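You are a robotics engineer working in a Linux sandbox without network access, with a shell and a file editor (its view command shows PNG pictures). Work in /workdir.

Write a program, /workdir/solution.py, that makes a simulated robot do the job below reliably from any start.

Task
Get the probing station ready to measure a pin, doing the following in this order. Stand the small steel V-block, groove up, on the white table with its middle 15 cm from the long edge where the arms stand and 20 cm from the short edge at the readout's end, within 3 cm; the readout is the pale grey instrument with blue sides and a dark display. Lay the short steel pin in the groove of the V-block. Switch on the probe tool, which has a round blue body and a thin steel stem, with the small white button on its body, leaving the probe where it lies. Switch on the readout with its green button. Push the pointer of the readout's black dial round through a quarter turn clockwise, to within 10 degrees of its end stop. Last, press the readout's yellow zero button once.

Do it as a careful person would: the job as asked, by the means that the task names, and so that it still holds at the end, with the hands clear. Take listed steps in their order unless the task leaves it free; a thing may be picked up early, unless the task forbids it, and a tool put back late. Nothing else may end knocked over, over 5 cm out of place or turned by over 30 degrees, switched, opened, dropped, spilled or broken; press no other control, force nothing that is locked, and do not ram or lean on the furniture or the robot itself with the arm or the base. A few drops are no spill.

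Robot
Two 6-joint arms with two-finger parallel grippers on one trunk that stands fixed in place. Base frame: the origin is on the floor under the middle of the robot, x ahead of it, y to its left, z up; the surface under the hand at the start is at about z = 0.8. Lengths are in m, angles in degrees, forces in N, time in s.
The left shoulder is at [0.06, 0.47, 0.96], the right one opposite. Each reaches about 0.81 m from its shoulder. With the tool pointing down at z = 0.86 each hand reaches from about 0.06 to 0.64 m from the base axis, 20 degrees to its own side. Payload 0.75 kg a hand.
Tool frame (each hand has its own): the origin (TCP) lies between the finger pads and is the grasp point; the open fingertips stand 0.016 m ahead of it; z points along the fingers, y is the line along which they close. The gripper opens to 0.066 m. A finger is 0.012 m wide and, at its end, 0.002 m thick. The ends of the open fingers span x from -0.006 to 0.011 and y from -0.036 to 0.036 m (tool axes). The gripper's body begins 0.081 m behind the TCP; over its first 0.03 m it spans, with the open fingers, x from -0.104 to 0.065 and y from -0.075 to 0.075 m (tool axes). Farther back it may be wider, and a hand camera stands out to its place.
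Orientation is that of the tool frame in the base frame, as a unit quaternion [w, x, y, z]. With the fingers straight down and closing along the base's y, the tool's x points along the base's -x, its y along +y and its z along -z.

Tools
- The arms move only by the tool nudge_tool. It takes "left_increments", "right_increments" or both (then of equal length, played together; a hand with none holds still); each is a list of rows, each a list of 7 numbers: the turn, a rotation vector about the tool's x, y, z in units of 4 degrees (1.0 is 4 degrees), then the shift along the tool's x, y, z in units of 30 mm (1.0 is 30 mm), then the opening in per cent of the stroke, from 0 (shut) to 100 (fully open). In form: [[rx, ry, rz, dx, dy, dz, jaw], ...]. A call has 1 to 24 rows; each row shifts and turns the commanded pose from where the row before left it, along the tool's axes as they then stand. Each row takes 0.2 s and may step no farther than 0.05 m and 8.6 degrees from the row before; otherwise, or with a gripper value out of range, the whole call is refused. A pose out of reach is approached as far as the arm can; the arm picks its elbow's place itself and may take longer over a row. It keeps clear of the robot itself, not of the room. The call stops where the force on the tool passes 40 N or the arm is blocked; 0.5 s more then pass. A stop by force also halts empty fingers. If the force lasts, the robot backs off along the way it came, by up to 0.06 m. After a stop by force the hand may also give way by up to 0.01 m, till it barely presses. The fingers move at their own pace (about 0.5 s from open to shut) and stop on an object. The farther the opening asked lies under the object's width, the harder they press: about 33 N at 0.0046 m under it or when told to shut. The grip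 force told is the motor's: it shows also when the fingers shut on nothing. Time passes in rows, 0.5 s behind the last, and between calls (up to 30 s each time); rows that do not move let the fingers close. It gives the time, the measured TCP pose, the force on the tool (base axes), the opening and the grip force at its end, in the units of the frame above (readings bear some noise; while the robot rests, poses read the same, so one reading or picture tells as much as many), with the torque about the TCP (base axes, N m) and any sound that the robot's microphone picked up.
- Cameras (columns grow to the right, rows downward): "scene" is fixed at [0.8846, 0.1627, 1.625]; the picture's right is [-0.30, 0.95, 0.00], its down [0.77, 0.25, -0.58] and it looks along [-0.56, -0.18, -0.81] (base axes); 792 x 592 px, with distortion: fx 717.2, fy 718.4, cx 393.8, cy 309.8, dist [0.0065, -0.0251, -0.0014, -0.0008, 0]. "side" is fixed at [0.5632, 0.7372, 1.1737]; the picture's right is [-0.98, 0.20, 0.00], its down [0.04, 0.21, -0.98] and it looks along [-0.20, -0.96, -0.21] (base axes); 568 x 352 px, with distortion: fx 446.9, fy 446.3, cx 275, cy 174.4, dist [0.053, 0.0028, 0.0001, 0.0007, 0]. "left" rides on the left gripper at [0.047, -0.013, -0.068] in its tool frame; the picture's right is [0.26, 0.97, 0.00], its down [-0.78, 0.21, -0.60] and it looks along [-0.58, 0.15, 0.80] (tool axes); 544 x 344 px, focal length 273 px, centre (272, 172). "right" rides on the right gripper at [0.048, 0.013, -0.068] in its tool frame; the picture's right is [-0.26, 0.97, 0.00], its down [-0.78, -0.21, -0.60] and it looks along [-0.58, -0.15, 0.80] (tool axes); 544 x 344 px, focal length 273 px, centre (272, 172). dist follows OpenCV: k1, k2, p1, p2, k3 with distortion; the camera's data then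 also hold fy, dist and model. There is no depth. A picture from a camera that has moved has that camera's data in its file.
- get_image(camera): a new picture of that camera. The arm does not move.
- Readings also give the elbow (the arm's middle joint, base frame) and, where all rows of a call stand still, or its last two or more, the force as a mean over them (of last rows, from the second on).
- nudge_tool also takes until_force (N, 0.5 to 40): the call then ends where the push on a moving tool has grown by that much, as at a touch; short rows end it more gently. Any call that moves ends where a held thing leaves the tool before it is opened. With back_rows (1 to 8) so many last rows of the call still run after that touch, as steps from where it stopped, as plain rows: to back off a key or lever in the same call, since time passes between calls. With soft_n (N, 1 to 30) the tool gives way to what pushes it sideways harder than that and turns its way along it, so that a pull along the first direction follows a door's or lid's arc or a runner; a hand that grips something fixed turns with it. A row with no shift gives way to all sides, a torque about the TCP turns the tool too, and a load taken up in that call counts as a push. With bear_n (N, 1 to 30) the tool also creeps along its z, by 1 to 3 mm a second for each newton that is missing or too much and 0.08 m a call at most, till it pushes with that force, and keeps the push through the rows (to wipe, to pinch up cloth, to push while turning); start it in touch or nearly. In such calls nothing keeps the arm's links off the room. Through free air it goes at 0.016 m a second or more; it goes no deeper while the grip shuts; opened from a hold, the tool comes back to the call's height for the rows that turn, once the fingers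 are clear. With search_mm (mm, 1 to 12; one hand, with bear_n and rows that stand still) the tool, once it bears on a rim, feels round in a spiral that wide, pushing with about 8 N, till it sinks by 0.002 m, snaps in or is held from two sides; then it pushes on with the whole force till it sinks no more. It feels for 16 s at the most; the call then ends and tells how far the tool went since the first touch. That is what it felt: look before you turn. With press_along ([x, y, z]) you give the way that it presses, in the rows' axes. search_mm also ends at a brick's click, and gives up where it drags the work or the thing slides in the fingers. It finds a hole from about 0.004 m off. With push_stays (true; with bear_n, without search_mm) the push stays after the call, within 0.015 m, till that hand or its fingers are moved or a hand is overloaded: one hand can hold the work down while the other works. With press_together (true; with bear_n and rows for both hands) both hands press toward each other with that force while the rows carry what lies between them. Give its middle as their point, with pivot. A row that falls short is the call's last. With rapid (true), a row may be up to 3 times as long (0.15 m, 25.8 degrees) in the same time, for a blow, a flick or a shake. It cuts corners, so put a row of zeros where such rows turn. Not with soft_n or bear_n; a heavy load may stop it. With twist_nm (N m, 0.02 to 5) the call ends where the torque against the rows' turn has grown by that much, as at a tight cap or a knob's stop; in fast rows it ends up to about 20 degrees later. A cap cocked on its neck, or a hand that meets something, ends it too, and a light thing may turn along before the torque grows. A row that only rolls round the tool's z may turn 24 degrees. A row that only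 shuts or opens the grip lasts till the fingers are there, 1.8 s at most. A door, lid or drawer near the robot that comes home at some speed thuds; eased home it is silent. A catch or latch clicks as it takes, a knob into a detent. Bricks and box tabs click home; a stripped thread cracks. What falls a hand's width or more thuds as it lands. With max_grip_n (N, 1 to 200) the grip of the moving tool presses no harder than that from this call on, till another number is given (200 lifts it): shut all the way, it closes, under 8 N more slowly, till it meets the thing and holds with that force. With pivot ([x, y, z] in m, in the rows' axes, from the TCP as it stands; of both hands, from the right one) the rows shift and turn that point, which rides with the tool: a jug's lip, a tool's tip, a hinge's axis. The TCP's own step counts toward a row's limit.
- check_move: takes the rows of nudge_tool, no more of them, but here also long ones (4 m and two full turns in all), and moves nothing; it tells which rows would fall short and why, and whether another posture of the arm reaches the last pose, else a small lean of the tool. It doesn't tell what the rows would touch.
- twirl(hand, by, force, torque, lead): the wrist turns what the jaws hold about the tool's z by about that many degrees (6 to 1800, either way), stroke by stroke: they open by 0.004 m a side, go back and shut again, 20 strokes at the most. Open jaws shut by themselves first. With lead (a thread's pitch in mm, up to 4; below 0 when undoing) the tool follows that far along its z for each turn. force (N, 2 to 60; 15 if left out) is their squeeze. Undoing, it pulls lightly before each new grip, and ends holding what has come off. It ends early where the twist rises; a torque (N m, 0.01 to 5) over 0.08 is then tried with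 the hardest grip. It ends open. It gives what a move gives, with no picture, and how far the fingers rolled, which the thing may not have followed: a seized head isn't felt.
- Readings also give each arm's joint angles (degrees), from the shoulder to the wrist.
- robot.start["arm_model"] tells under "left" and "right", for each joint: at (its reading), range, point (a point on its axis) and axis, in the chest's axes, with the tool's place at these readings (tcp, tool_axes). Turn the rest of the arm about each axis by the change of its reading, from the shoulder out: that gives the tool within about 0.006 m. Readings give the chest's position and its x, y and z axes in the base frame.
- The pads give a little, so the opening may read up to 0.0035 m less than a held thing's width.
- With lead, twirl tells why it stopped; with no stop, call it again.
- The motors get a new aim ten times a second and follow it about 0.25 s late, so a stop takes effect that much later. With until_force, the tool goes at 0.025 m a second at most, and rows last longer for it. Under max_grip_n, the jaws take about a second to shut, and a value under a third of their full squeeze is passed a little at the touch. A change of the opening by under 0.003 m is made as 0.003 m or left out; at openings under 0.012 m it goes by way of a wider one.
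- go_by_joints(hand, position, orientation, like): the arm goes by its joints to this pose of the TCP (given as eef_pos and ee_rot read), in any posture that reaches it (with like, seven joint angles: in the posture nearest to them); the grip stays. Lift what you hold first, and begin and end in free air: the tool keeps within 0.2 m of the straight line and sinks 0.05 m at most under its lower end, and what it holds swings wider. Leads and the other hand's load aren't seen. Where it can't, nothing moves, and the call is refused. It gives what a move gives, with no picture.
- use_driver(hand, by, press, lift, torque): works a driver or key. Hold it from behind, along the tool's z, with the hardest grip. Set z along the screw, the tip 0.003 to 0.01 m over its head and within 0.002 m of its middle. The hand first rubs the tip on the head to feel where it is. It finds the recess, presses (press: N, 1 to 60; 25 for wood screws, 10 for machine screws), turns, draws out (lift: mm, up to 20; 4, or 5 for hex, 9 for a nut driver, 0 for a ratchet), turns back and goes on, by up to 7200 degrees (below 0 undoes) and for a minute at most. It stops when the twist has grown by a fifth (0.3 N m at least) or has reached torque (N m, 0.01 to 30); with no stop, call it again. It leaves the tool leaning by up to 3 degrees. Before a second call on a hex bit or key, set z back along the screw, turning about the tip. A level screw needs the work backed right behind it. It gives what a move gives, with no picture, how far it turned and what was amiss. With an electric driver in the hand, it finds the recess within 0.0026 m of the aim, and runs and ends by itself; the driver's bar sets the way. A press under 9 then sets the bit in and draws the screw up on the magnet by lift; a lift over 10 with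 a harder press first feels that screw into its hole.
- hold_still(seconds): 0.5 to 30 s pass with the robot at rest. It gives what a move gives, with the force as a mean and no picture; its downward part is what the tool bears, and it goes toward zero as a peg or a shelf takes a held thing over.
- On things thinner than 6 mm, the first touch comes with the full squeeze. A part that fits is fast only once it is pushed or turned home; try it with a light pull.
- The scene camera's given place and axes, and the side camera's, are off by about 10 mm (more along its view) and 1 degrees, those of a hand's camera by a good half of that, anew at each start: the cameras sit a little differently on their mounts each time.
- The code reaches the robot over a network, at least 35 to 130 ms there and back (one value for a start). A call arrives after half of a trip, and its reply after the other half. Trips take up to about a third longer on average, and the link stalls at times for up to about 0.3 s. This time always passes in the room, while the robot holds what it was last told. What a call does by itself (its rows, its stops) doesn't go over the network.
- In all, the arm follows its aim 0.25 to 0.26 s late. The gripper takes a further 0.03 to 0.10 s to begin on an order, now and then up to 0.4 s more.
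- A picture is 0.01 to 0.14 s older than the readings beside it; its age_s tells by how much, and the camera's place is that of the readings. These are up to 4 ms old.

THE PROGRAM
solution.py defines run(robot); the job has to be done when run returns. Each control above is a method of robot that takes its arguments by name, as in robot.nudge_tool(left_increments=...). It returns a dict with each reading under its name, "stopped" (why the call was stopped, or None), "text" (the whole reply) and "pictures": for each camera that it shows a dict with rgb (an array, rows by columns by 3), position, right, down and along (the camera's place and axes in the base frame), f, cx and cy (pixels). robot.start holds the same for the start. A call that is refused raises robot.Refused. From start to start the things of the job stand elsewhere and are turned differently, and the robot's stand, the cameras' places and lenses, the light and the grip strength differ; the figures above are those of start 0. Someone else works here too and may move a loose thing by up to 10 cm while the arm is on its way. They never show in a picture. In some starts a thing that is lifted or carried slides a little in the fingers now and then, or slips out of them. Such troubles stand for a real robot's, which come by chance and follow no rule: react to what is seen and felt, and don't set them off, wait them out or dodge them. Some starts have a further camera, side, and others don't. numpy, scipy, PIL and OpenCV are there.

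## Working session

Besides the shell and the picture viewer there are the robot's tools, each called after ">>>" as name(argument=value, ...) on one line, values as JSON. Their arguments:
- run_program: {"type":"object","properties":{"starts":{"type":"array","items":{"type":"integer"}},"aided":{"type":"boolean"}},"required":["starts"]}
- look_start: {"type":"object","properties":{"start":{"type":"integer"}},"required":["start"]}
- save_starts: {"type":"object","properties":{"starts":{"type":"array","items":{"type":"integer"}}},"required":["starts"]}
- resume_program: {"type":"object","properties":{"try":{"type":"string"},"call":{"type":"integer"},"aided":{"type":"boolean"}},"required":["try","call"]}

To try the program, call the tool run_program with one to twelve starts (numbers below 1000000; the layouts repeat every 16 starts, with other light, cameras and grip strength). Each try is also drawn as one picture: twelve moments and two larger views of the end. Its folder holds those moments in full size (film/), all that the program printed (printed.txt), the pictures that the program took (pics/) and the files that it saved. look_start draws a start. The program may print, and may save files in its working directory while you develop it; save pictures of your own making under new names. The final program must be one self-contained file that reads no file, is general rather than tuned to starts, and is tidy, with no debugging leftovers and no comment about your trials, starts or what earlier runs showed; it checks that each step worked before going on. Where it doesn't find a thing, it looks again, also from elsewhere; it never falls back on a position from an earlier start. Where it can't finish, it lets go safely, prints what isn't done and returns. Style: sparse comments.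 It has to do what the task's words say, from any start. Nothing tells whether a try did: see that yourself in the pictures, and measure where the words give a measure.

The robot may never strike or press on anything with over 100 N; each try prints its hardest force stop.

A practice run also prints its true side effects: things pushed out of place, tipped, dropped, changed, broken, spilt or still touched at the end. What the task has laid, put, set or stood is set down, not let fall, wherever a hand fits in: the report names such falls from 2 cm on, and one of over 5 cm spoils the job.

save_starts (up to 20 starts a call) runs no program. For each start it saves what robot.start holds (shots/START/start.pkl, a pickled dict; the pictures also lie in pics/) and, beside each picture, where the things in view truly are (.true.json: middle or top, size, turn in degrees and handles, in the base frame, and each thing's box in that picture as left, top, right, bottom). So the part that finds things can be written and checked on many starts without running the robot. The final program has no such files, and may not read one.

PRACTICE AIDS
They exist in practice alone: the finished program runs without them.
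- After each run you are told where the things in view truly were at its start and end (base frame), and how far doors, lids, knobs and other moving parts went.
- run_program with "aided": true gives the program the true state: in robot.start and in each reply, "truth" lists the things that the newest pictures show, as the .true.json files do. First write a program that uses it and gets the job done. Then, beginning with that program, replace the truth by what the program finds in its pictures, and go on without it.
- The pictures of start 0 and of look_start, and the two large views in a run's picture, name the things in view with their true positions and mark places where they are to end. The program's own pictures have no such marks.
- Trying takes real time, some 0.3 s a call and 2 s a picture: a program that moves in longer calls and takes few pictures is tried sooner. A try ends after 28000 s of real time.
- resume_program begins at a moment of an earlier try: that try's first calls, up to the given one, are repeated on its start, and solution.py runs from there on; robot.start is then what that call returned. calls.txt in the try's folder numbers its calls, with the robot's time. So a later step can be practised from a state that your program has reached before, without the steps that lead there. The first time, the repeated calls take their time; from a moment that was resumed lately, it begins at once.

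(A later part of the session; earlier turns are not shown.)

>>> run_program(starts=[69,71,66,73,58,59,56,54,49,52], aided=true)

```text
start 69: the program ran to its end; ended at 297 s after 158 calls; force stops 0; side effects: none; picture: runs/022_start69/film.png
truly, at the start (base frame, m): vee block middle [0.58, 0.054, 0.816], turned -97.0 degrees; table readout end top [0.608, -0.071, 0.8], turned -45.0 degrees; steel dowel pin middle [0.544, -0.092, 0.804], turned -45.0 degrees; probe power button middle [0.521, 0.224, 0.865], slid to -0.0 (shut 0.0, open 0.002); readout power button middle [0.605, 0.31, 0.918], slid to -0.0 (shut 0.0, open 0.002); readout mode dial middle [0.689, 0.233, 0.924], turned to 0.0 degrees (shut 0.0, open 90.0); readout zero button middle [0.639, 0.276, 0.918], slid to -0.0 (shut 0.0, open 0.002); probe roller middle [0.407, 0.11, 0.832], turned to -0.0 degrees (shut 0.0, open 360.0); probe tool middle [0.468, 0.171, 0.832], turned -45.0 degrees
truly, at the end (base frame, m): vee block middle [0.499, 0.059, 0.816], turned 161.0 degrees; table readout end top [0.608, -0.071, 0.8], turned -45.0 degrees; steel dowel pin middle [0.501, 0.066, 0.823], turned -19.0 degrees; probe power button middle [0.523, 0.222, 0.865], slid to -0.0 (shut 0.0, open 0.002); readout power button middle [0.605, 0.31, 0.918], slid to -0.0 (shut 0.0, open 0.002); readout mode dial middle [0.689, 0.233, 0.924], turned to 90.0 degrees (shut 0.0, open 90.0); readout zero button middle [0.639, 0.276, 0.918], slid to -0.0 (shut 0.0, open 0.002)
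truly, parts that move: probe power button slides from 0 (shut) to 2 (open) mm: -0 at the start, -0 to 2 on the way, -0 at the end; readout power button slides from 0 (shut) to 2 (open) mm: -0 at the start, -0 to 1.3 on the way, -0 at the end; readout mode dial turns from 0 (shut) to 90 (open) degrees: 0 at the start, 0 to 90 on the way, 90 at the end; readout zero button slides from 0 (shut) to 2 (open) mm: -0 at the start, -0 to 1.3 on the way, -0 at the end; probe roller turns from 0 (shut) to 360 (open) degrees: -0 at the start, -0 to -0 on the way, -0 at the end; bench supply switch turns from 0 (shut) to 90 (open) degrees: 90 at the start, 90 to 90 on the way, 90 at the end
stops 0 looks 23 plans 8 ['DONE keep_block t=279.9']

start 71: the program ran to its end; ended at 247 s after 143 calls; force stops 1, the hardest at 40 N; side effects: none; picture: runs/022_start71/film.png
truly, at the start (base frame, m): vee block middle [0.647, -0.059, 0.816], turned -36.0 degrees; table readout end top [0.608, -0.071, 0.8], turned -45.0 degrees; steel dowel pin middle [0.544, -0.092, 0.804], turned -45.0 degrees; probe power button middle [0.521, 0.224, 0.865], slid to -0.0 (shut 0.0, open 0.002); readout power button middle [0.605, 0.31, 0.918], slid to -0.0 (shut 0.0, open 0.002); readout mode dial middle [0.689, 0.233, 0.924], turned to 0.0 degrees (shut 0.0, open 90.0); readout zero button middle [0.639, 0.276, 0.918], slid to -0.0 (shut 0.0, open 0.002); probe roller middle [0.407, 0.11, 0.832], turned to -0.0 degrees (shut 0.0, open 360.0); probe tool middle [0.468, 0.171, 0.832], turned -45.0 degrees
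truly, at the end (base frame, m): vee block middle [0.499, 0.044, 0.816], turned -39.0 degrees; table readout end top [0.608, -0.071, 0.8], turned -45.0 degrees; steel dowel pin middle [0.497, 0.041, 0.823], turned -39.0 degrees; probe power button middle [0.521, 0.223, 0.865], slid to -0.0 (shut 0.0, open 0.002); readout power button middle [0.605, 0.31, 0.918], slid to -0.0 (shut 0.0, open 0.002); readout mode dial middle [0.689, 0.233, 0.924], turned to 90.0 degrees (shut 0.0, open 90.0); readout zero button middle [0.639, 0.276, 0.918], slid to -0.0 (shut 0.0, open 0.002)
truly, parts that move: probe power button slides from 0 (shut) to 2 (open) mm: -0 at the start, -0 to 1.6 on the way, -0 at the end; readout power button slides from 0 (shut) to 2 (open) mm: -0 at the start, -0 to 1.3 on the way, -0 at the end; readout mode dial turns from 0 (shut) to 90 (open) degrees: 0 at the start, 0 to 90 on the way, 90 at the end; readout zero button slides from 0 (shut) to 2 (open) mm: -0 at the start, -0 to 1.7 on the way, -0 at the end; probe roller turns from 0 (shut) to 360 (open) degrees: -0 at the start, -0 to -0 on the way, -0 at the end; bench supply switch turns from 0 (shut) to 90 (open) degrees: 90 at the start, 90 to 90 on the way, 90 at the end
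stops 1 looks 19 plans 6 ['DONE keep_block t=246.8']

start 66: the program ran to its end; ended at 276 s after 155 calls; force stops 0; side effects: none; picture: runs/022_start66/film.png
truly, at the start (base frame, m): vee block middle [0.494, 0.024, 0.816], turned -4.0 degrees; table readout end top [0.38, -0.08, 0.8], turned -90.0 degrees; steel dowel pin middle [0.32, -0.05, 0.804], turned -90.0 degrees; probe power button middle [0.526, 0.19, 0.865], slid to -0.0 (shut 0.0, open 0.002); readout power button middle [0.647, 0.191, 0.918], slid to -0.0 (shut 0.0, open 0.002); readout mode dial middle [0.652, 0.078, 0.924], turned to 0.0 degrees (shut 0.0, open 90.0); readout zero button middle [0.647, 0.143, 0.918], slid to -0.0 (shut 0.0, open 0.002); probe roller middle [0.365, 0.19, 0.832], turned to -0.0 degrees (shut 0.0, open 360.0); eraser middle [0.3, -0.17, 0.806], turned -90.0 degrees; probe tool middle [0.452, 0.19, 0.832], turned -90.0 degrees; masking tape middle [0.35, -0.35, 0.812], turned -90.0 degrees
truly, at the end (base frame, m): vee block middle [0.396, 0.091, 0.816], turned -86.0 degrees; table readout end top [0.38, -0.08, 0.8], turned -90.0 degrees; steel dowel pin middle [0.394, 0.091, 0.823], turned -86.0 degrees; probe power button middle [0.526, 0.189, 0.865], slid to -0.0 (shut 0.0, open 0.002); readout power button middle [0.647, 0.191, 0.918], slid to -0.0 (shut 0.0, open 0.002); readout mode dial middle [0.652, 0.078, 0.924], turned to 90.0 degrees (shut 0.0, open 90.0); readout zero button middle [0.647, 0.143, 0.918], slid to -0.0 (shut 0.0, open 0.002); marker pen middle [0.35, -0.5, 0.809], turned -90.0 degrees; masking tape middle [0.35, -0.35, 0.812], turned -90.0 degrees; probe roller middle [0.365, 0.19, 0.832], turned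 to -0.0 degrees (shut 0.0, open 360.0); reference ball middle [0.53, -0.3, 0.844], turned -90.0 degrees
truly, parts that move: probe power button slides from 0 (shut) to 2 (open) mm: -0 at the start, -0 to 1.7 on the way, -0 at the end; readout power button slides from 0 (shut) to 2 (open) mm: -0 at the start, -0 to 2 on the way, -0 at the end; readout mode dial turns from 0 (shut) to 90 (open) degrees: 0 at the start, 0 to 90 on the way, 90 at the end; readout zero button slides from 0 (shut) to 2 (open) mm: -0 at the start, -0 to 2 on the way, -0 at the end; probe roller turns from 0 (shut) to 360 (open) degrees: -0 at the start, -0 to -0 on the way, -0 at the end; bench supply switch turns from 0 (shut) to 90 (open) degrees: 90 at the start, 90 to 90 on the way, 90 at the end
stops 0 looks 23 plans 8 ['DONE keep_block t=266.9']

start 73: the program ran to its end; ended at 313 s after 171 calls; force stops 0; side effects: none; picture: runs/022_start73/film.png
truly, at the start (base frame, m): vee block middle [0.498, -0.091, 0.816], turned 155.0 degrees; table readout end top [0.38, -0.08, 0.8], turned -90.0 degrees; steel dowel pin middle [0.32, -0.05, 0.804], turned -90.0 degrees; probe power button middle [0.527, 0.19, 0.865], slid to -0.0 (shut 0.0, open 0.002); readout power button middle [0.647, 0.191, 0.918], slid to -0.0 (shut 0.0, open 0.002); readout mode dial middle [0.652, 0.078, 0.924], turned to 0.0 degrees (shut 0.0, open 90.0); readout zero button middle [0.647, 0.143, 0.918], slid to -0.0 (shut 0.0, open 0.002); probe roller middle [0.365, 0.19, 0.832], turned to -0.0 degrees (shut 0.0, open 360.0); eraser middle [0.3, -0.17, 0.806], turned -90.0 degrees; probe tool middle [0.452, 0.19, 0.832], turned -90.0 degrees; masking tape middle [0.35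, -0.35, 0.812], turned -90.0 degrees
truly, at the end (base frame, m): vee block middle [0.373, 0.081, 0.816], turned -143.0 degrees; table readout end top [0.38, -0.08, 0.8], turned -90.0 degrees; steel dowel pin middle [0.372, 0.081, 0.823], turned 37.0 degrees; probe power button middle [0.527, 0.189, 0.865], slid to -0.0 (shut 0.0, open 0.002); readout power button middle [0.647, 0.191, 0.918], slid to -0.0 (shut 0.0, open 0.002); readout mode dial middle [0.652, 0.078, 0.924], turned to 90.0 degrees (shut 0.0, open 90.0); readout zero button middle [0.647, 0.143, 0.918], slid to -0.0 (shut 0.0, open 0.002); marker pen middle [0.35, -0.5, 0.809], turned -90.0 degrees; masking tape middle [0.35, -0.35, 0.812], turned -90.0 degrees; probe roller middle [0.365, 0.19, 0.832], turned to 0.0 degrees (shut 0.0, open 360.0); reference ball middle [0.53, -0.3, 0.844], turned -90.0 degrees
truly, parts that move: probe power button slides from 0 (shut) to 2 (open) mm: -0 at the start, -0 to 1.9 on the way, -0 at the end; readout power button slides from 0 (shut) to 2 (open) mm: -0 at the start, -0 to 2 on the way, -0 at the end; readout mode dial turns from 0 (shut) to 90 (open) degrees: 0 at the start, 0 to 90 on the way, 90 at the end; readout zero button slides from 0 (shut) to 2 (open) mm: -0 at the start, -0 to 2 on the way, -0 at the end; probe roller turns from 0 (shut) to 360 (open) degrees: -0 at the start, -0 to -0 on the way, 0 at the end; bench supply switch turns from 0 (shut) to 90 (open) degrees: 90 at the start, 90 to 90 on the way, 90 at the end
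stops 0 looks 24 plans 8 ['DONE keep_block t=312.4']

start 58: the program ran to its end; ended at 246 s after 143 calls; force stops 0; side effects: none; picture: runs/022_start58/film.png
truly, at the start (base frame, m): vee block middle [0.429, -0.053, 0.816], turned -85.0 degrees; table readout end top [0.43, -0.03, 0.8], turned -90.0 degrees; steel dowel pin middle [0.37, 0.0, 0.804], turned -90.0 degrees; probe power button middle [0.576, 0.24, 0.865], slid to -0.0 (shut 0.0, open 0.002); readout power button middle [0.697, 0.241, 0.918], slid to -0.0 (shut 0.0, open 0.002); readout mode dial middle [0.702, 0.128, 0.924], turned to 0.0 degrees (shut 0.0, open 90.0); readout zero button middle [0.697, 0.193, 0.918], slid to -0.0 (shut 0.0, open 0.002); marker pen middle [0.4, -0.45, 0.809], turned -90.0 degrees; probe roller middle [0.415, 0.24, 0.832], turned to -0.0 degrees (shut 0.0, open 360.0); masking tape middle [0.4, -0.3, 0.812], turned -90.0 degrees; probe tool middle [0.502, 0.24, 0.832], turned -90.0 degrees
truly, at the end (base frame, m): vee block middle [0.43, 0.125, 0.816], turned -3.0 degrees; table readout end top [0.43, -0.03, 0.8], turned -90.0 degrees; steel dowel pin middle [0.43, 0.123, 0.823], turned 177.0 degrees; probe power button middle [0.576, 0.238, 0.865], slid to -0.0 (shut 0.0, open 0.002); readout power button middle [0.697, 0.241, 0.918], slid to -0.0 (shut 0.0, open 0.002); readout mode dial middle [0.702, 0.128, 0.924], turned to 90.0 degrees (shut 0.0, open 90.0); readout zero button middle [0.697, 0.193, 0.918], slid to -0.0 (shut 0.0, open 0.002); marker pen middle [0.4, -0.45, 0.809], turned -90.0 degrees; masking tape middle [0.4, -0.3, 0.812], turned -90.0 degrees; probe roller middle [0.415, 0.239, 0.832], turned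 to 0.0 degrees (shut 0.0, open 360.0)
truly, parts that move: probe power button slides from 0 (shut) to 2 (open) mm: -0 at the start, -0 to 1.9 on the way, -0 at the end; readout power button slides from 0 (shut) to 2 (open) mm: -0 at the start, -0 to 1.7 on the way, -0 at the end; readout mode dial turns from 0 (shut) to 90 (open) degrees: 0 at the start, 0 to 90 on the way, 90 at the end; readout zero button slides from 0 (shut) to 2 (open) mm: -0 at the start, -0 to 2 on the way, -0 at the end; probe roller turns from 0 (shut) to 360 (open) degrees: -0 at the start, -0 to -0 on the way, 0 at the end
stops 0 looks 19 plans 6 ['DONE keep_block t=246.2']

start 59: the program ran to its end; ended at 218 s after 129 calls; force stops 0; side effects: none; picture: runs/022_start59/film.png
truly, at the start (base frame, m): vee block middle [0.476, -0.017, 0.816], turned 15.0 degrees; table readout end top [0.38, -0.08, 0.8], turned -90.0 degrees; steel dowel pin middle [0.32, -0.05, 0.804], turned -90.0 degrees; probe power button middle [0.526, 0.19, 0.865], slid to -0.0 (shut 0.0, open 0.002); readout power button middle [0.647, 0.191, 0.918], slid to -0.0 (shut 0.0, open 0.002); readout mode dial middle [0.652, 0.078, 0.924], turned to 0.0 degrees (shut 0.0, open 90.0); readout zero button middle [0.647, 0.143, 0.918], slid to -0.0 (shut 0.0, open 0.002); probe roller middle [0.365, 0.19, 0.832], turned to -0.0 degrees (shut 0.0, open 360.0); eraser middle [0.3, -0.17, 0.806], turned -90.0 degrees; probe tool middle [0.452, 0.19, 0.832], turned -90.0 degrees; masking tape middle [0.35, -0.35, 0.812], turned -90.0 degrees
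truly, at the end (base frame, m): vee block middle [0.384, 0.079, 0.816], turned 41.0 degrees; table readout end top [0.38, -0.08, 0.8], turned -90.0 degrees; steel dowel pin middle [0.383, 0.08, 0.824], turned 41.0 degrees; probe power button middle [0.526, 0.19, 0.865], slid to -0.0 (shut 0.0, open 0.002); readout power button middle [0.647, 0.191, 0.918], slid to -0.0 (shut 0.0, open 0.002); readout mode dial middle [0.652, 0.078, 0.924], turned to 90.0 degrees (shut 0.0, open 90.0); readout zero button middle [0.647, 0.143, 0.918], slid to -0.0 (shut 0.0, open 0.002); marker pen middle [0.35, -0.5, 0.809], turned -90.0 degrees; masking tape middle [0.35, -0.35, 0.812], turned -90.0 degrees; probe roller middle [0.365, 0.19, 0.832], turned to -0.0 degrees (shut 0.0, open 360.0); reference ball middle [0.53, -0.3, 0.844], turned -90.0 degrees
truly, parts that move: probe power button slides from 0 (shut) to 2 (open) mm: -0 at the start, -0 to 0.9 on the way, -0 at the end; readout power button slides from 0 (shut) to 2 (open) mm: -0 at the start, -0 to 1.8 on the way, -0 at the end; readout mode dial turns from 0 (shut) to 90 (open) degrees: 0 at the start, 0 to 90 on the way, 90 at the end; readout zero button slides from 0 (shut) to 2 (open) mm: -0 at the start, -0 to 2 on the way, -0 at the end; probe roller turns from 0 (shut) to 360 (open) degrees: -0 at the start, -0 to -0 on the way, -0 at the end; bench supply switch turns from 0 (shut) to 90 (open) degrees: 90 at the start, 90 to 90 on the way, 90 at the end
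stops 0 looks 19 plans 6 ['DONE keep_block t=218.2']

start 56: the program ran to its end; ended at 212 s after 125 calls; force stops 0; side effects: none; picture: runs/022_start56/film.png
truly, at the start (base frame, m): vee block middle [0.454, 0.001, 0.816], turned -144.0 degrees; table readout end top [0.38, -0.08, 0.8], turned -90.0 degrees; steel dowel pin middle [0.32, -0.05, 0.804], turned -90.0 degrees; probe power button middle [0.526, 0.19, 0.865], slid to -0.0 (shut 0.0, open 0.002); readout power button middle [0.647, 0.191, 0.918], slid to -0.0 (shut 0.0, open 0.002); readout mode dial middle [0.652, 0.078, 0.924], turned to 0.0 degrees (shut 0.0, open 90.0); readout zero button middle [0.647, 0.143, 0.918], slid to -0.0 (shut 0.0, open 0.002); probe roller middle [0.365, 0.19, 0.832], turned to -0.0 degrees (shut 0.0, open 360.0); eraser middle [0.3, -0.17, 0.806], turned -90.0 degrees; probe tool middle [0.452, 0.19, 0.832], turned -90.0 degrees; masking tape middle [0.35, -0.35, 0.812], turned -90.0 degrees
truly, at the end (base frame, m): vee block middle [0.383, 0.082, 0.816], turned -136.0 degrees; table readout end top [0.38, -0.08, 0.8], turned -90.0 degrees; steel dowel pin middle [0.383, 0.081, 0.823], turned -136.0 degrees; probe power button middle [0.526, 0.189, 0.865], slid to -0.0 (shut 0.0, open 0.002); readout power button middle [0.647, 0.191, 0.918], slid to -0.0 (shut 0.0, open 0.002); readout mode dial middle [0.652, 0.078, 0.924], turned to 90.0 degrees (shut 0.0, open 90.0); readout zero button middle [0.647, 0.143, 0.918], slid to -0.0 (shut 0.0, open 0.002); marker pen middle [0.35, -0.5, 0.809], turned -90.0 degrees; masking tape middle [0.35, -0.35, 0.812], turned -90.0 degrees; probe roller middle [0.365, 0.189, 0.832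], turned to -0.0 degrees (shut 0.0, open 360.0); reference ball middle [0.53, -0.3, 0.844], turned -90.0 degrees
truly, parts that move: probe power button slides from 0 (shut) to 2 (open) mm: -0 at the start, -0 to 2 on the way, -0 at the end; readout power button slides from 0 (shut) to 2 (open) mm: -0 at the start, -0 to 1 on the way, -0 at the end; readout mode dial turns from 0 (shut) to 90 (open) degrees: 0 at the start, 0 to 90 on the way, 90 at the end; readout zero button slides from 0 (shut) to 2 (open) mm: -0 at the start, -0 to 1.1 on the way, -0 at the end; probe roller turns from 0 (shut) to 360 (open) degrees: -0 at the start, -0 to -0 on the way, -0 at the end
stops 0 looks 19 plans 6 ['DONE keep_block t=212.1']

start 54: the program ran to its end; ended at 236 s after 139 calls; force stops 0; side effects: none; picture: runs/022_start54/film.png
truly, at the start (base frame, m): vee block middle [0.486, -0.088, 0.816], turned 137.0 degrees; table readout end top [0.38, -0.08, 0.8], turned -90.0 degrees; steel dowel pin middle [0.32, -0.05, 0.804], turned -90.0 degrees; probe power button middle [0.526, 0.19, 0.865], slid to -0.0 (shut 0.0, open 0.002); readout power button middle [0.647, 0.191, 0.918], slid to -0.0 (shut 0.0, open 0.002); readout mode dial middle [0.652, 0.078, 0.924], turned to 0.0 degrees (shut 0.0, open 90.0); readout zero button middle [0.647, 0.143, 0.918], slid to -0.0 (shut 0.0, open 0.002); probe roller middle [0.365, 0.19, 0.832], turned to -0.0 degrees (shut 0.0, open 360.0); eraser middle [0.3, -0.17, 0.806], turned -90.0 degrees; probe tool middle [0.452, 0.19, 0.832], turned -90.0 degrees; masking tape middle [0.35, -0.35, 0.812], turned -90.0 degrees
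truly, at the end (base frame, m): vee block middle [0.385, 0.075, 0.816], turned 161.0 degrees; table readout end top [0.38, -0.08, 0.8], turned -90.0 degrees; steel dowel pin middle [0.386, 0.076, 0.823], turned 161.0 degrees; probe power button middle [0.526, 0.19, 0.865], slid to -0.0 (shut 0.0, open 0.002); readout power button middle [0.647, 0.191, 0.918], slid to -0.0 (shut 0.0, open 0.002); readout mode dial middle [0.652, 0.078, 0.924], turned to 90.0 degrees (shut 0.0, open 90.0); readout zero button middle [0.647, 0.143, 0.918], slid to -0.0 (shut 0.0, open 0.002); marker pen middle [0.35, -0.5, 0.809], turned -90.0 degrees; masking tape middle [0.35, -0.35, 0.812], turned -90.0 degrees; probe roller middle [0.365, 0.19, 0.832], turned to -0.0 degrees (shut 0.0, open 360.0); reference ball middle [0.53, -0.3, 0.844], turned -90.0 degrees
truly, parts that move: probe power button slides from 0 (shut) to 2 (open) mm: -0 at the start, -0 to 2 on the way, -0 at the end; readout power button slides from 0 (shut) to 2 (open) mm: -0 at the start, -0 to 2 on the way, -0 at the end; readout mode dial turns from 0 (shut) to 90 (open) degrees: 0 at the start, 0 to 90 on the way, 90 at the end; readout zero button slides from 0 (shut) to 2 (open) mm: -0 at the start, -0 to 1 on the way, -0 at the end; probe roller turns from 0 (shut) to 360 (open) degrees: -0 at the start, -0 to -0 on the way, -0 at the end; bench supply switch turns from 0 (shut) to 90 (open) degrees: 90 at the start, 90 to 90 on the way, 90 at the end
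stops 0 looks 19 plans 6 ['DONE keep_block t=236.2']

start 49: the program ran to its end; ended at 293 s after 167 calls; force stops 0; side effects: none; picture: runs/022_start49/film.png
truly, at the start (base frame, m): vee block middle [0.422, -0.137, 0.816], turned 45.0 degrees; table readout end top [0.38, -0.13, 0.8], turned -90.0 degrees; steel dowel pin middle [0.32, -0.1, 0.804], turned -90.0 degrees; probe power button middle [0.527, 0.14, 0.865], slid to -0.0 (shut 0.0, open 0.002); readout power button middle [0.647, 0.141, 0.918], slid to -0.0 (shut 0.0, open 0.002); readout mode dial middle [0.652, 0.028, 0.924], turned to 0.0 degrees (shut 0.0, open 90.0); readout zero button middle [0.647, 0.093, 0.918], slid to -0.0 (shut 0.0, open 0.002); probe roller middle [0.365, 0.14, 0.832], turned to -0.0 degrees (shut 0.0, open 360.0); eraser middle [0.3, -0.22, 0.806], turned -90.0 degrees; probe tool middle [0.452, 0.14, 0.832], turned -90.0 degrees
truly, at the end (base frame, m): vee block middle [0.375, 0.027, 0.816], turned 149.0 degrees; table readout end top [0.38, -0.13, 0.8], turned -90.0 degrees; steel dowel pin middle [0.375, 0.028, 0.823], turned -31.0 degrees; probe power button middle [0.527, 0.139, 0.865], slid to -0.0 (shut 0.0, open 0.002); readout power button middle [0.647, 0.141, 0.918], slid to -0.0 (shut 0.0, open 0.002); readout mode dial middle [0.652, 0.028, 0.924], turned to 90.0 degrees (shut 0.0, open 90.0); readout zero button middle [0.647, 0.093, 0.918], slid to -0.0 (shut 0.0, open 0.002); masking tape middle [0.35, -0.4, 0.812], turned -90.0 degrees; marker pen middle [0.35, -0.55, 0.809], turned -90.0 degrees; eraser middle [0.3, -0.22, 0.806], turned -90.0 degrees; reference ball middle [0.53, -0.35, 0.844], turned -90.0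 degrees
truly, parts that move: probe power button slides from 0 (shut) to 2 (open) mm: -0 at the start, -0 to 0.8 on the way, -0 at the end; readout power button slides from 0 (shut) to 2 (open) mm: -0 at the start, -0 to 1.9 on the way, -0 at the end; readout mode dial turns from 0 (shut) to 90 (open) degrees: 0 at the start, 0 to 90 on the way, 90 at the end; readout zero button slides from 0 (shut) to 2 (open) mm: -0 at the start, -0 to 1.9 on the way, -0 at the end; probe roller turns from 0 (shut) to 360 (open) degrees: -0 at the start, -0 to -0 on the way, -0 at the end
stops 0 looks 23 plans 9 ['DONE keep_block t=292.6']

start 52: the program ran to its end; ended at 224 s after 131 calls; force stops 0; side effects: none; picture: runs/022_start52/film.png
truly, at the start (base frame, m): vee block middle [0.411, -0.122, 0.816], turned 148.0 degrees; table readout end top [0.38, -0.08, 0.8], turned -90.0 degrees; steel dowel pin middle [0.32, -0.05, 0.804], turned -90.0 degrees; probe power button middle [0.527, 0.19, 0.865], slid to -0.0 (shut 0.0, open 0.002); readout power button middle [0.647, 0.191, 0.918], slid to -0.0 (shut 0.0, open 0.002); readout mode dial middle [0.652, 0.078, 0.924], turned to 0.0 degrees (shut 0.0, open 90.0); readout zero button middle [0.647, 0.143, 0.918], slid to -0.0 (shut 0.0, open 0.002); probe roller middle [0.365, 0.19, 0.832], turned to -0.0 degrees (shut 0.0, open 360.0); eraser middle [0.3, -0.17, 0.806], turned -90.0 degrees; probe tool middle [0.452, 0.19, 0.832], turned -90.0 degrees; masking tape middle [0.35, -0.35, 0.812], turned -90.0 degrees
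truly, at the end (base frame, m): vee block middle [0.369, 0.072, 0.816], turned 160.0 degrees; table readout end top [0.38, -0.08, 0.8], turned -90.0 degrees; steel dowel pin middle [0.367, 0.067, 0.823], turned -20.0 degrees; probe power button middle [0.527, 0.19, 0.865], slid to -0.0 (shut 0.0, open 0.002); readout power button middle [0.647, 0.191, 0.918], slid to -0.0 (shut 0.0, open 0.002); readout mode dial middle [0.652, 0.078, 0.924], turned to 90.0 degrees (shut 0.0, open 90.0); readout zero button middle [0.647, 0.143, 0.918], slid to -0.0 (shut 0.0, open 0.002); marker pen middle [0.35, -0.5, 0.809], turned -90.0 degrees; masking tape middle [0.35, -0.35, 0.812], turned -90.0 degrees; probe roller middle [0.365, 0.19, 0.832], turned to 0.0 degrees (shut 0.0, open 360.0); reference ball middle [0.53, -0.3, 0.844], turned -90.0 degrees
truly, parts that move: probe power button slides from 0 (shut) to 2 (open) mm: -0 at the start, -0 to 1.7 on the way, -0 at the end; readout power button slides from 0 (shut) to 2 (open) mm: -0 at the start, -0 to 1.5 on the way, -0 at the end; readout mode dial turns from 0 (shut) to 90 (open) degrees: 0 at the start, 0 to 90 on the way, 90 at the end; readout zero button slides from 0 (shut) to 2 (open) mm: -0 at the start, -0 to 0.9 on the way, -0 at the end; probe roller turns from 0 (shut) to 360 (open) degrees: -0 at the start, -0 to -0 on the way, 0 at the end; bench supply switch turns from 0 (shut) to 90 (open) degrees: 90 at the start, 90 to 90 on the way, 90 at the end
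stops 0 looks 19 plans 6 ['DONE keep_block t=223.8']
```

```bash
cd /workdir && wc -l dev/*.py && cat dev/build.sh && cat dev/arm.py dev/cam.py
```

```text
  240 dev/arm.py
   46 dev/base.py
  135 dev/cam.py
   82 dev/dbg.py
   13 dev/ed.py
   59 dev/hand.py
  576 dev/job.py
   23 dev/lib.py
   28 dev/looks.py
   14 dev/res.py
  336 dev/see.py
   14 dev/sheet.py
   17 dev/story.py
    9 dev/t_cal.py
   22 dev/t_far.py
   38 dev/t_finger.py
   16 dev/t_fit.py
   58 dev/t_models.py
   39 dev/t_models2.py
   20 dev/t_plan.py
   11 dev/t_scan.py
   16 dev/t_scene.py
    7 dev/x_dial.py
 1819 total
cd /workdir/dev; cat arm.py cam.py see.py hand.py job.py > ../solution.py; [ "$1" = final ] || cat dbg.py $1 >> ../solution.py
import copy
from collections import namedtuple
from itertools import chain, product

import cv2
import numpy as np
from scipy.spatial.transform import Rotation

UP = np.array([0.0, 0.0, 1.0])
TIP, WRIST = 0.016, 0.2
OPEN = 0.066


class Failed(Exception):
    pass


def rot(vector):
    return cv2.Rodrigues(np.asarray(vector, float))[0]


def rotvec(R):
    return Rotation.from_matrix(R).as_rotvec()


def about_z(angle):
    return rot(UP * angle)


def heading(angle):
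    return np.array([np.cos(angle), np.sin(angle), 0.0])


def wrap(angle, period=2 * np.pi):
    return (angle + period / 2) % period - period / 2


def attitude(yaw, tilt=0.0, roll=0.0):
    """Fingers down, leaning toward `yaw` by `tilt`, then rolled about themselves."""
    return about_z(yaw) @ rot([0, -tilt, 0]) @ np.diag([-1.0, 1.0, -1.0]) @ about_z(roll)


class Kinematics:
    JOINTS = [0, 1, 3, 4, 5, 6]

    def __init__(self, start, side):
        model, chest = start["arm_model"][side], np.array(start["chest position"])
        self.q0 = np.radians(model["at"])[self.JOINTS]
        self.limits = np.radians(model["range"])[self.JOINTS]
        self.points = np.array(model["point"])[self.JOINTS] + chest
        self.axes = np.array(model["axis"])[self.JOINTS]
        self.axes /= np.linalg.norm(self.axes, axis=1)[:, None]
        self.p0 = np.array(model["tcp"]) + chest
        self.R0 = Rotation.from_matrix(np.array(model["tool_axes"]).T).as_matrix()
        self.shoulder = self.points[1]

    def forward(self, q, jacobian=False):
        R, t, axes, points = np.eye(3), np.zeros(3), [], []
        for axis, point, angle in zip(self.axes, self.points, q - self.q0):
            axes.append(R @ axis)
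            points.append(R @ point + t)
            turn = rot(axis * angle)
            t, R = t + R @ (point - turn @ point), R @ turn
        p = R @ self.p0 + t
        if not jacobian:
            return p, R @ self.R0
        axes = np.array(axes)
        return p, R @ self.R0, np.vstack([np.cross(axes, p - np.array(points)).T, axes.T])

    def inverse(self, p, R, q):
        """Joints near q for the pose, and what is left of the distance to it."""
        q = q.copy()
        for _ in range(40):
            at, turned, J = self.forward(q, True)
            error = np.r_[p - at, 0.2 * rotvec(R @ turned.T)]
            if np.linalg.norm(error) < 2e-5:
                break
            J[3:] *= 0.2
            step = np.linalg.solve(J.T @ J + 1e-5 * np.eye(6), J.T @ error)
            q = np.clip(q + step * min(1.0, 0.4 / np.abs(step).max()), *self.limits.T)
        return q, np.linalg.norm(error)

    def pitch(self, wrist):
        """The shoulder's angle, elbow up, for places of the wrist."""
        upper, fore = self.points[2] - self.shoulder, self.points[4] - self.points[2]
        out, length = np.linalg.norm(wrist - self.shoulder, axis=-1), np.linalg.norm(upper)
        bend = np.arccos(np.clip((length ** 2 + out ** 2 - fore @ fore) / (2 * length * out), -1, 1))
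        lean = np.arctan2(upper @ np.cross(self.axes[1], UP), upper[2])
        return np.arccos((wrist - self.shoulder)[..., 2] / out) - bend - lean + self.q0[1]

    def solve(self, p, R):
        """Elbow-up joints for the pose, or None."""
        ahead = p - WRIST * R[:, 2] - self.shoulder
        was = self.points[4] - self.shoulder
        turn = wrap(np.arctan2(ahead[1], ahead[0]) - np.arctan2(was[1], was[0]))
        q = np.r_[self.q0[0] + turn * self.axes[0, 2], np.radians([35, 65, 0, 70, 0])]
        local = self.forward(q)[1].T @ R
        spin = np.arctan2(local[1, 0] - local[0, 1], local[0, 0] + local[1, 1])
        spin *= np.sign(self.axes[5] @ self.R0[:, 2])
        for q[5] in (spin, -np.sign(spin) * 2.8):
            found, miss = self.inverse(p, R, q)
            if miss < 2e-4:
                return found
            if abs(spin) < 2.2:
                break
        return None


class Arm:
    """Moves one arm along joint paths, leading each joint by its friction lag."""

    GIVE = np.array([1 / 180, 1 / 180, 1 / 230, 0, 0, 0])

    def __init__(self, robot, side):
        self.robot, self.side = robot, side
        self.kin = Kinematics(robot.start, side)
        self.jaw, self.heard = 100.0, ""
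        self.read(robot.start)
        self.command = self.q

    def read(self, reply):
        side = self.side
        w, x, y, z = reply[side + "_ee_rot"]
        self.p = np.array(reply[side + "_eef_pos"])
        self.R = Rotation.from_quat([x, y, z, w]).as_matrix()
        self.opening = reply[side + "_opening"]
        self.force = np.array(reply[side + "_contact_force"])
        angles = np.radians(reply[side + "_joint angles"])[Kinematics.JOINTS]
        self.q = self.kin.inverse(self.p, self.R, angles)[0]
        self.reply = reply

    def lag(self, q):
        """Reading minus command of each joint while it turns forward, and backward."""
        p, R, J = self.kin.forward(q, True)
        tool, wrist = -J[2, 1], np.linalg.norm((p - WRIST * R[:, 2] - self.kin.shoulder)[:2])
        return np.radians([[-0.12, -0.51 + 0.83 * tool + 0.56 * wrist, 0.1, -0.1, -0.12, -0.1],
                           [0.15, 0.17 + 1.37 * tool + 3.59 * wrist, 0.72, 0.1, 0.28, 0.15]])

    def neutral(self, q):
        return q - self.lag(q).mean(0)

    def lead(self, target, at, command):
        step, (forward, backward) = target - at, self.lag(target)
        moves = np.abs(step) > np.radians([0.05, 0.08, 0.08, 0.15, 0.15, 0.3])
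        return np.where(moves, target, at), np.where(moves, target - np.where(step > 0, forward, backward), command)

    def jump(self, command):
        """Commands the joints outright; tells whether the arm went all the way."""
        command = np.clip(command, *self.kin.limits.T)
        p, R = self.kin.forward(command)
        x, y, z, w = Rotation.from_matrix(R).as_quat().tolist()
        try:
            self.read(self.robot.go_by_joints(hand=self.side, position=p.tolist(), orientation=[w, x, y, z],
                                              like=np.insert(np.degrees(command), 2, 0.0).tolist()))
        except self.robot.Refused:
            return False
        self.command = self.q if self.reply["stopped"] else command
        return not self.reply["stopped"]

    def send(self, commands):
        rows, (p, R) = [], self.kin.forward(self.command)
        for command in commands:
            p1, R1 = self.kin.forward(command)
            turn = rotvec(R.T @ R1)
            parts = int(max(np.linalg.norm(p1 - p) / 0.045, np.linalg.norm(turn) / 0.14)) + 1
            for _ in range(parts):
                rows.append((np.r_[np.degrees(turn) / 4, R.T @ (p1 - p) / 0.03] / parts).tolist() + [self.jaw])
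                R = R @ rot(turn / parts)
            p = p1
        self.command = commands[-1]
        for i in range(0, len(rows), 24):
            self.read(self.robot.nudge_tool(**{self.side + "_increments": rows[i:i + 24]}))
            self.heard += self.reply["text"]
            if self.reply["stopped"]:
                self.command = self.q
                self.jump(self.neutral(self.q))
                return False
        return True

    def follow(self, path):
        at, command, commands = self.q, self.command, []
        for target in path:
            was = at
            at, command = self.lead(target, at, command)
            if not commands:
                commands.append(command - (at - was))
            commands.append(command)
        return self.send(commands + [command])

    def line(self, p, R=None, speed=0.08):
        R = self.R if R is None else R
        turn = rotvec(self.R.T @ R)
        rows = int(max(np.linalg.norm(p - self.p) / (0.2 * speed), np.linalg.norm(turn) / 0.12)) + 1
        q, path = self.q, []
        for s in np.arange(1, rows + 1) / rows:
            q = self.kin.inverse(self.p + s * (p - self.p), self.R @ rot(s * turn), q)[0]
            path.append(q)
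        return self.follow(path)

    def reach(self, p, R, speed=0.05, within=0.002):
        for _ in range(4):
            self.line(p, R, speed)
            if np.linalg.norm(self.p - p) < within:
                break
        return np.linalg.norm(self.p - p) < within + 0.004

    def travel(self, p, R):
        q = self.kin.solve(p, R)
        if q is None:
            raise Failed(f"the {self.side} arm does not reach {p.round(2)}")
        for _ in range(4):
            if self.jump(self.lead(q, self.q, self.neutral(q))[1]):
                return
            self.follow(np.linspace(self.q, q, 25)[1:13])
        raise Failed(f"the {self.side} arm is held up")

    def lower(self, p, R, past):
        """Goes down through p by small steps till something bears the hand; tells whether it did."""
        for depth in np.arange(0, past, 0.003):
            height = self.p[2]
            self.line(p - depth * UP, R, 0.02)
            if self.p[2] > p[2] - depth + 0.0055 and self.p[2] > height - 0.001:
                self.relax()
                return True
        return False

    def push(self, p, R, force):
        """Aims at the pose and winds up the soft joints for that force."""
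        q = self.kin.inverse(p, R, self.q)[0]
        torque = force @ self.kin.forward(q, True)[2][:3]
        return self.send([self.lead(q, self.q, self.neutral(q))[1] + torque * self.GIVE] * 3)

    def relax(self):
        self.send([self.neutral(self.q)] * 2)

    def grip(self, width):
        jaw = float(np.clip(100 * width / OPEN, 0, 100))
        if jaw != self.jaw:
            self.jaw = jaw
            self.send([self.command] * 4)


class View:
    """A picture with its camera."""

    def __init__(self, picture):
        self.rgb = picture["rgb"].astype(np.float32)
        axes = np.array([picture["right"], picture["down"], picture["along"]]).T
        self.R = Rotation.from_matrix(axes).as_matrix()
        self.p = np.array(picture["position"], float)
        self.f = np.array([picture["f"], picture.get("fy", picture["f"])])
        self.c = np.array([picture["cx"], picture["cy"]])
        self.dist = np.array(picture["dist"], float) if "dist" in picture else None
        self.size = np.array(self.rgb.shape[1::-1])
        self.clear = np.ones(self.rgb.shape[:2], np.float32)
        self.pivot = self.p
        light = self.rgb.mean(2)
        low, high = np.percentile(light, [80, 95])
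        self.white = self.rgb[(light >= low) & (light <= high)].mean(0)

    def project(self, points):
        local = (points - self.p) @ self.R
        xy = local[..., :2] / np.maximum(local[..., 2:], 1e-3)
        if self.dist is not None:
            k1, k2, p1, p2, k3 = self.dist
            x, y = xy[..., 0], xy[..., 1]
            r2 = np.minimum(x * x + y * y, 1.0)
            xy = xy * (1 + r2 * (k1 + r2 * (k2 + r2 * k3)))[..., None] + np.stack(
                [2 * p1 * x * y + p2 * (r2 + 2 * x * x), p1 * (r2 + 2 * y * y) + 2 * p2 * x * y], -1)
        return xy * self.f + self.c

    def hit(self, pixels, z):
        """Where the pixels' rays meet the level z."""
        xy = (np.asarray(pixels, float) - self.c) / self.f
        if self.dist is not None:
            xy = cv2.undistortPoints(xy.reshape(-1, 1, 2), np.eye(3), self.dist).reshape(xy.shape)
        rays = np.concatenate([xy, np.ones_like(xy[..., :1])], -1) @ self.R.T
        return self.p + rays * (z - self.p[2]) / np.minimum(rays[..., 2:], -1e-3)

    def hide(self, points, margin=0):
        """Leaves out the part of the picture that these points span."""
        hull = cv2.convexHull(np.clip(self.project(points), -3000, 3000).astype(np.int32))
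        cv2.fillConvexPoly(self.clear, hull, 0)
        cv2.polylines(self.clear, [hull], True, 0, 2 * margin + 1)

    def levelled(self, lean):
        view, turn = copy.copy(self), rot(-np.asarray(lean))
        view.p, view.R = self.pivot + turn @ (self.p - self.pivot), turn @ self.R
        return view

    def scale(self, point):
        """Pixels to the metre at the point."""
        return self.f[0] / max((point - self.p) @ self.R[:, 2], 0.02)


def sample(image, pixels):
    flat = np.clip(pixels.reshape(-1, 2), -9, 9999).astype(np.float32)
    count = len(flat)
    flat = np.pad(flat, ((0, -count % 512), (0, 0))).reshape(-1, 512, 2)
    values = cv2.remap(image, flat, None, cv2.INTER_LINEAR, borderValue=0)
    return values.reshape((-1,) + image.shape[2:])[:count].reshape(pixels.shape[:-1] + image.shape[2:])


def segment(a, b, count, margin=0.1):
    """Edge samples: pairs of a point and one a little farther along."""
    a, b = np.array(a, float), np.array(b, float)
    points = a + np.linspace(margin, 1 - margin, count)[:, None] * (b - a)
    return np.stack([points, points + 0.01 * (b - a)], 1)


def circle(centre, radius, count, u=(1, 0, 0), v=(0, 1, 0), span=(0, 2 * np.pi)):
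    angles = np.linspace(*span, count, endpoint=False)[:, None, None] + np.array([0, 0.02])[:, None]
    return np.array(centre) + radius * (np.cos(angles) * u + np.sin(angles) * v)


def edge_pixels(view, edges):
    """Places in the picture, and normals there."""
    pixels = view.project(edges)
    along = pixels[..., 1, :] - pixels[..., 0, :]
    along /= np.linalg.norm(along, axis=-1, keepdims=True) + 1e-12
    return pixels[..., 0, :], np.stack([-along[..., 1], along[..., 0]], -1)


def best_shift(view, edges, shifts, contrast=None):
    """The shift that lays the edges best on steps in the picture; `contrast` as for fit_edges."""
    colours = cv2.GaussianBlur(np.log(view.rgb + 15), (0, 0), 1.5 if contrast is None else 2.5)
    at, normal = edge_pixels(view, edges + shifts[:, None, None])
    step = sum(sample(cv2.Sobel(colours, -1, 1 - k, k), at) * normal[..., k, None] for k in (0, 1))
    strength = np.abs(step.mean(-1)) / 0.12 if contrast is None else (step * contrast).sum(-1) / 0.6
    seen = sample(view.clear, at)
    return shifts[((np.tanh(strength) * seen).sum(1) / np.maximum(seen.sum(1), 0.5 * len(edges))).argmax()]


def fit_edges(view, model, x, spread, ranges, prior=None, contrast=None):
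    """Fits model(x)'s edges to the picture's; gives x and the share of edges that were met.

    `contrast` gives for each edge the colour weights of the step expected along its normal.
    """
    x = np.array(x, float)
    prior, spread = x.copy() if prior is None else prior, np.array(spread, float)
    smooth = cv2.GaussianBlur(view.rgb, (0, 0), 0.8)
    for extent in ranges:
        at, normal = edge_pixels(view, model(x))
        offsets = np.arange(-extent - 1.5, extent + 1.6, 0.5)
        along = np.stack([normal[:, 1], -normal[:, 0]], -1)
        lines = at[:, None] + offsets[:, None] * normal[:, None]
        profile = sum(sample(smooth, lines + k * along[:, None]) for k in (-1.5, 0, 1.5)) / 3
        step = (profile[:, 4:] - profile[:, :-4]) / 2
        if contrast is None:
            strength = np.sqrt((step ** 2).mean(-1))
        else:
            strength = np.maximum((step * contrast[:, None]).sum(-1), 0)
        strength *= sample(view.clear, lines[:, 2:-2]) > 0.99
        left, mid, right = strength[:, :-2], strength[:, 1:-1], strength[:, 2:]
        offsets = offsets[3:-3]
        peaks = (mid >= left) & (mid > right) & (left > 0) & (right > 0)
        best = np.argmax(np.sqrt(mid) * peaks * np.exp(-(offsets / extent) ** 2), 1)
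        rows = np.arange(len(at))
        a, b, c = left[rows, best], mid[rows, best], right[rows, best]
        found = offsets[best] + 0.25 * (a - c) / np.minimum(a - 2 * b + c, -1e-6)
        trust = peaks[rows, best] * np.clip(b / 3.0 - 0.25, 0, 1)
        found = np.where(trust > 0, found, 0.0)
        J = np.stack([((view.project(model(x + d)[:, 0]) - at) * normal).sum(1) * 1e3
                      for d in np.diag(spread) * 1e-3], 1)
        move = np.zeros(len(x))
        for _ in range(6):
            miss = found - J @ move
            weight = 0.5 * trust / (1 + (miss / max(0.7, 0.25 * extent)) ** 2) ** 2
            move = np.linalg.solve(J.T @ (J * weight[:, None]) + np.eye(len(x)),
                                   J.T @ (weight * found) + (prior - x) / spread)
        x += move * spread
    seen = sample(view.clear, at) > 0.99
    met = trust * (np.abs(found - J @ move) < 1.0)
    fit_edges.last = (at, normal, found, trust, J, move)
    return x, met[seen].sum() / max(seen.sum(), 0.5 * len(at))
```

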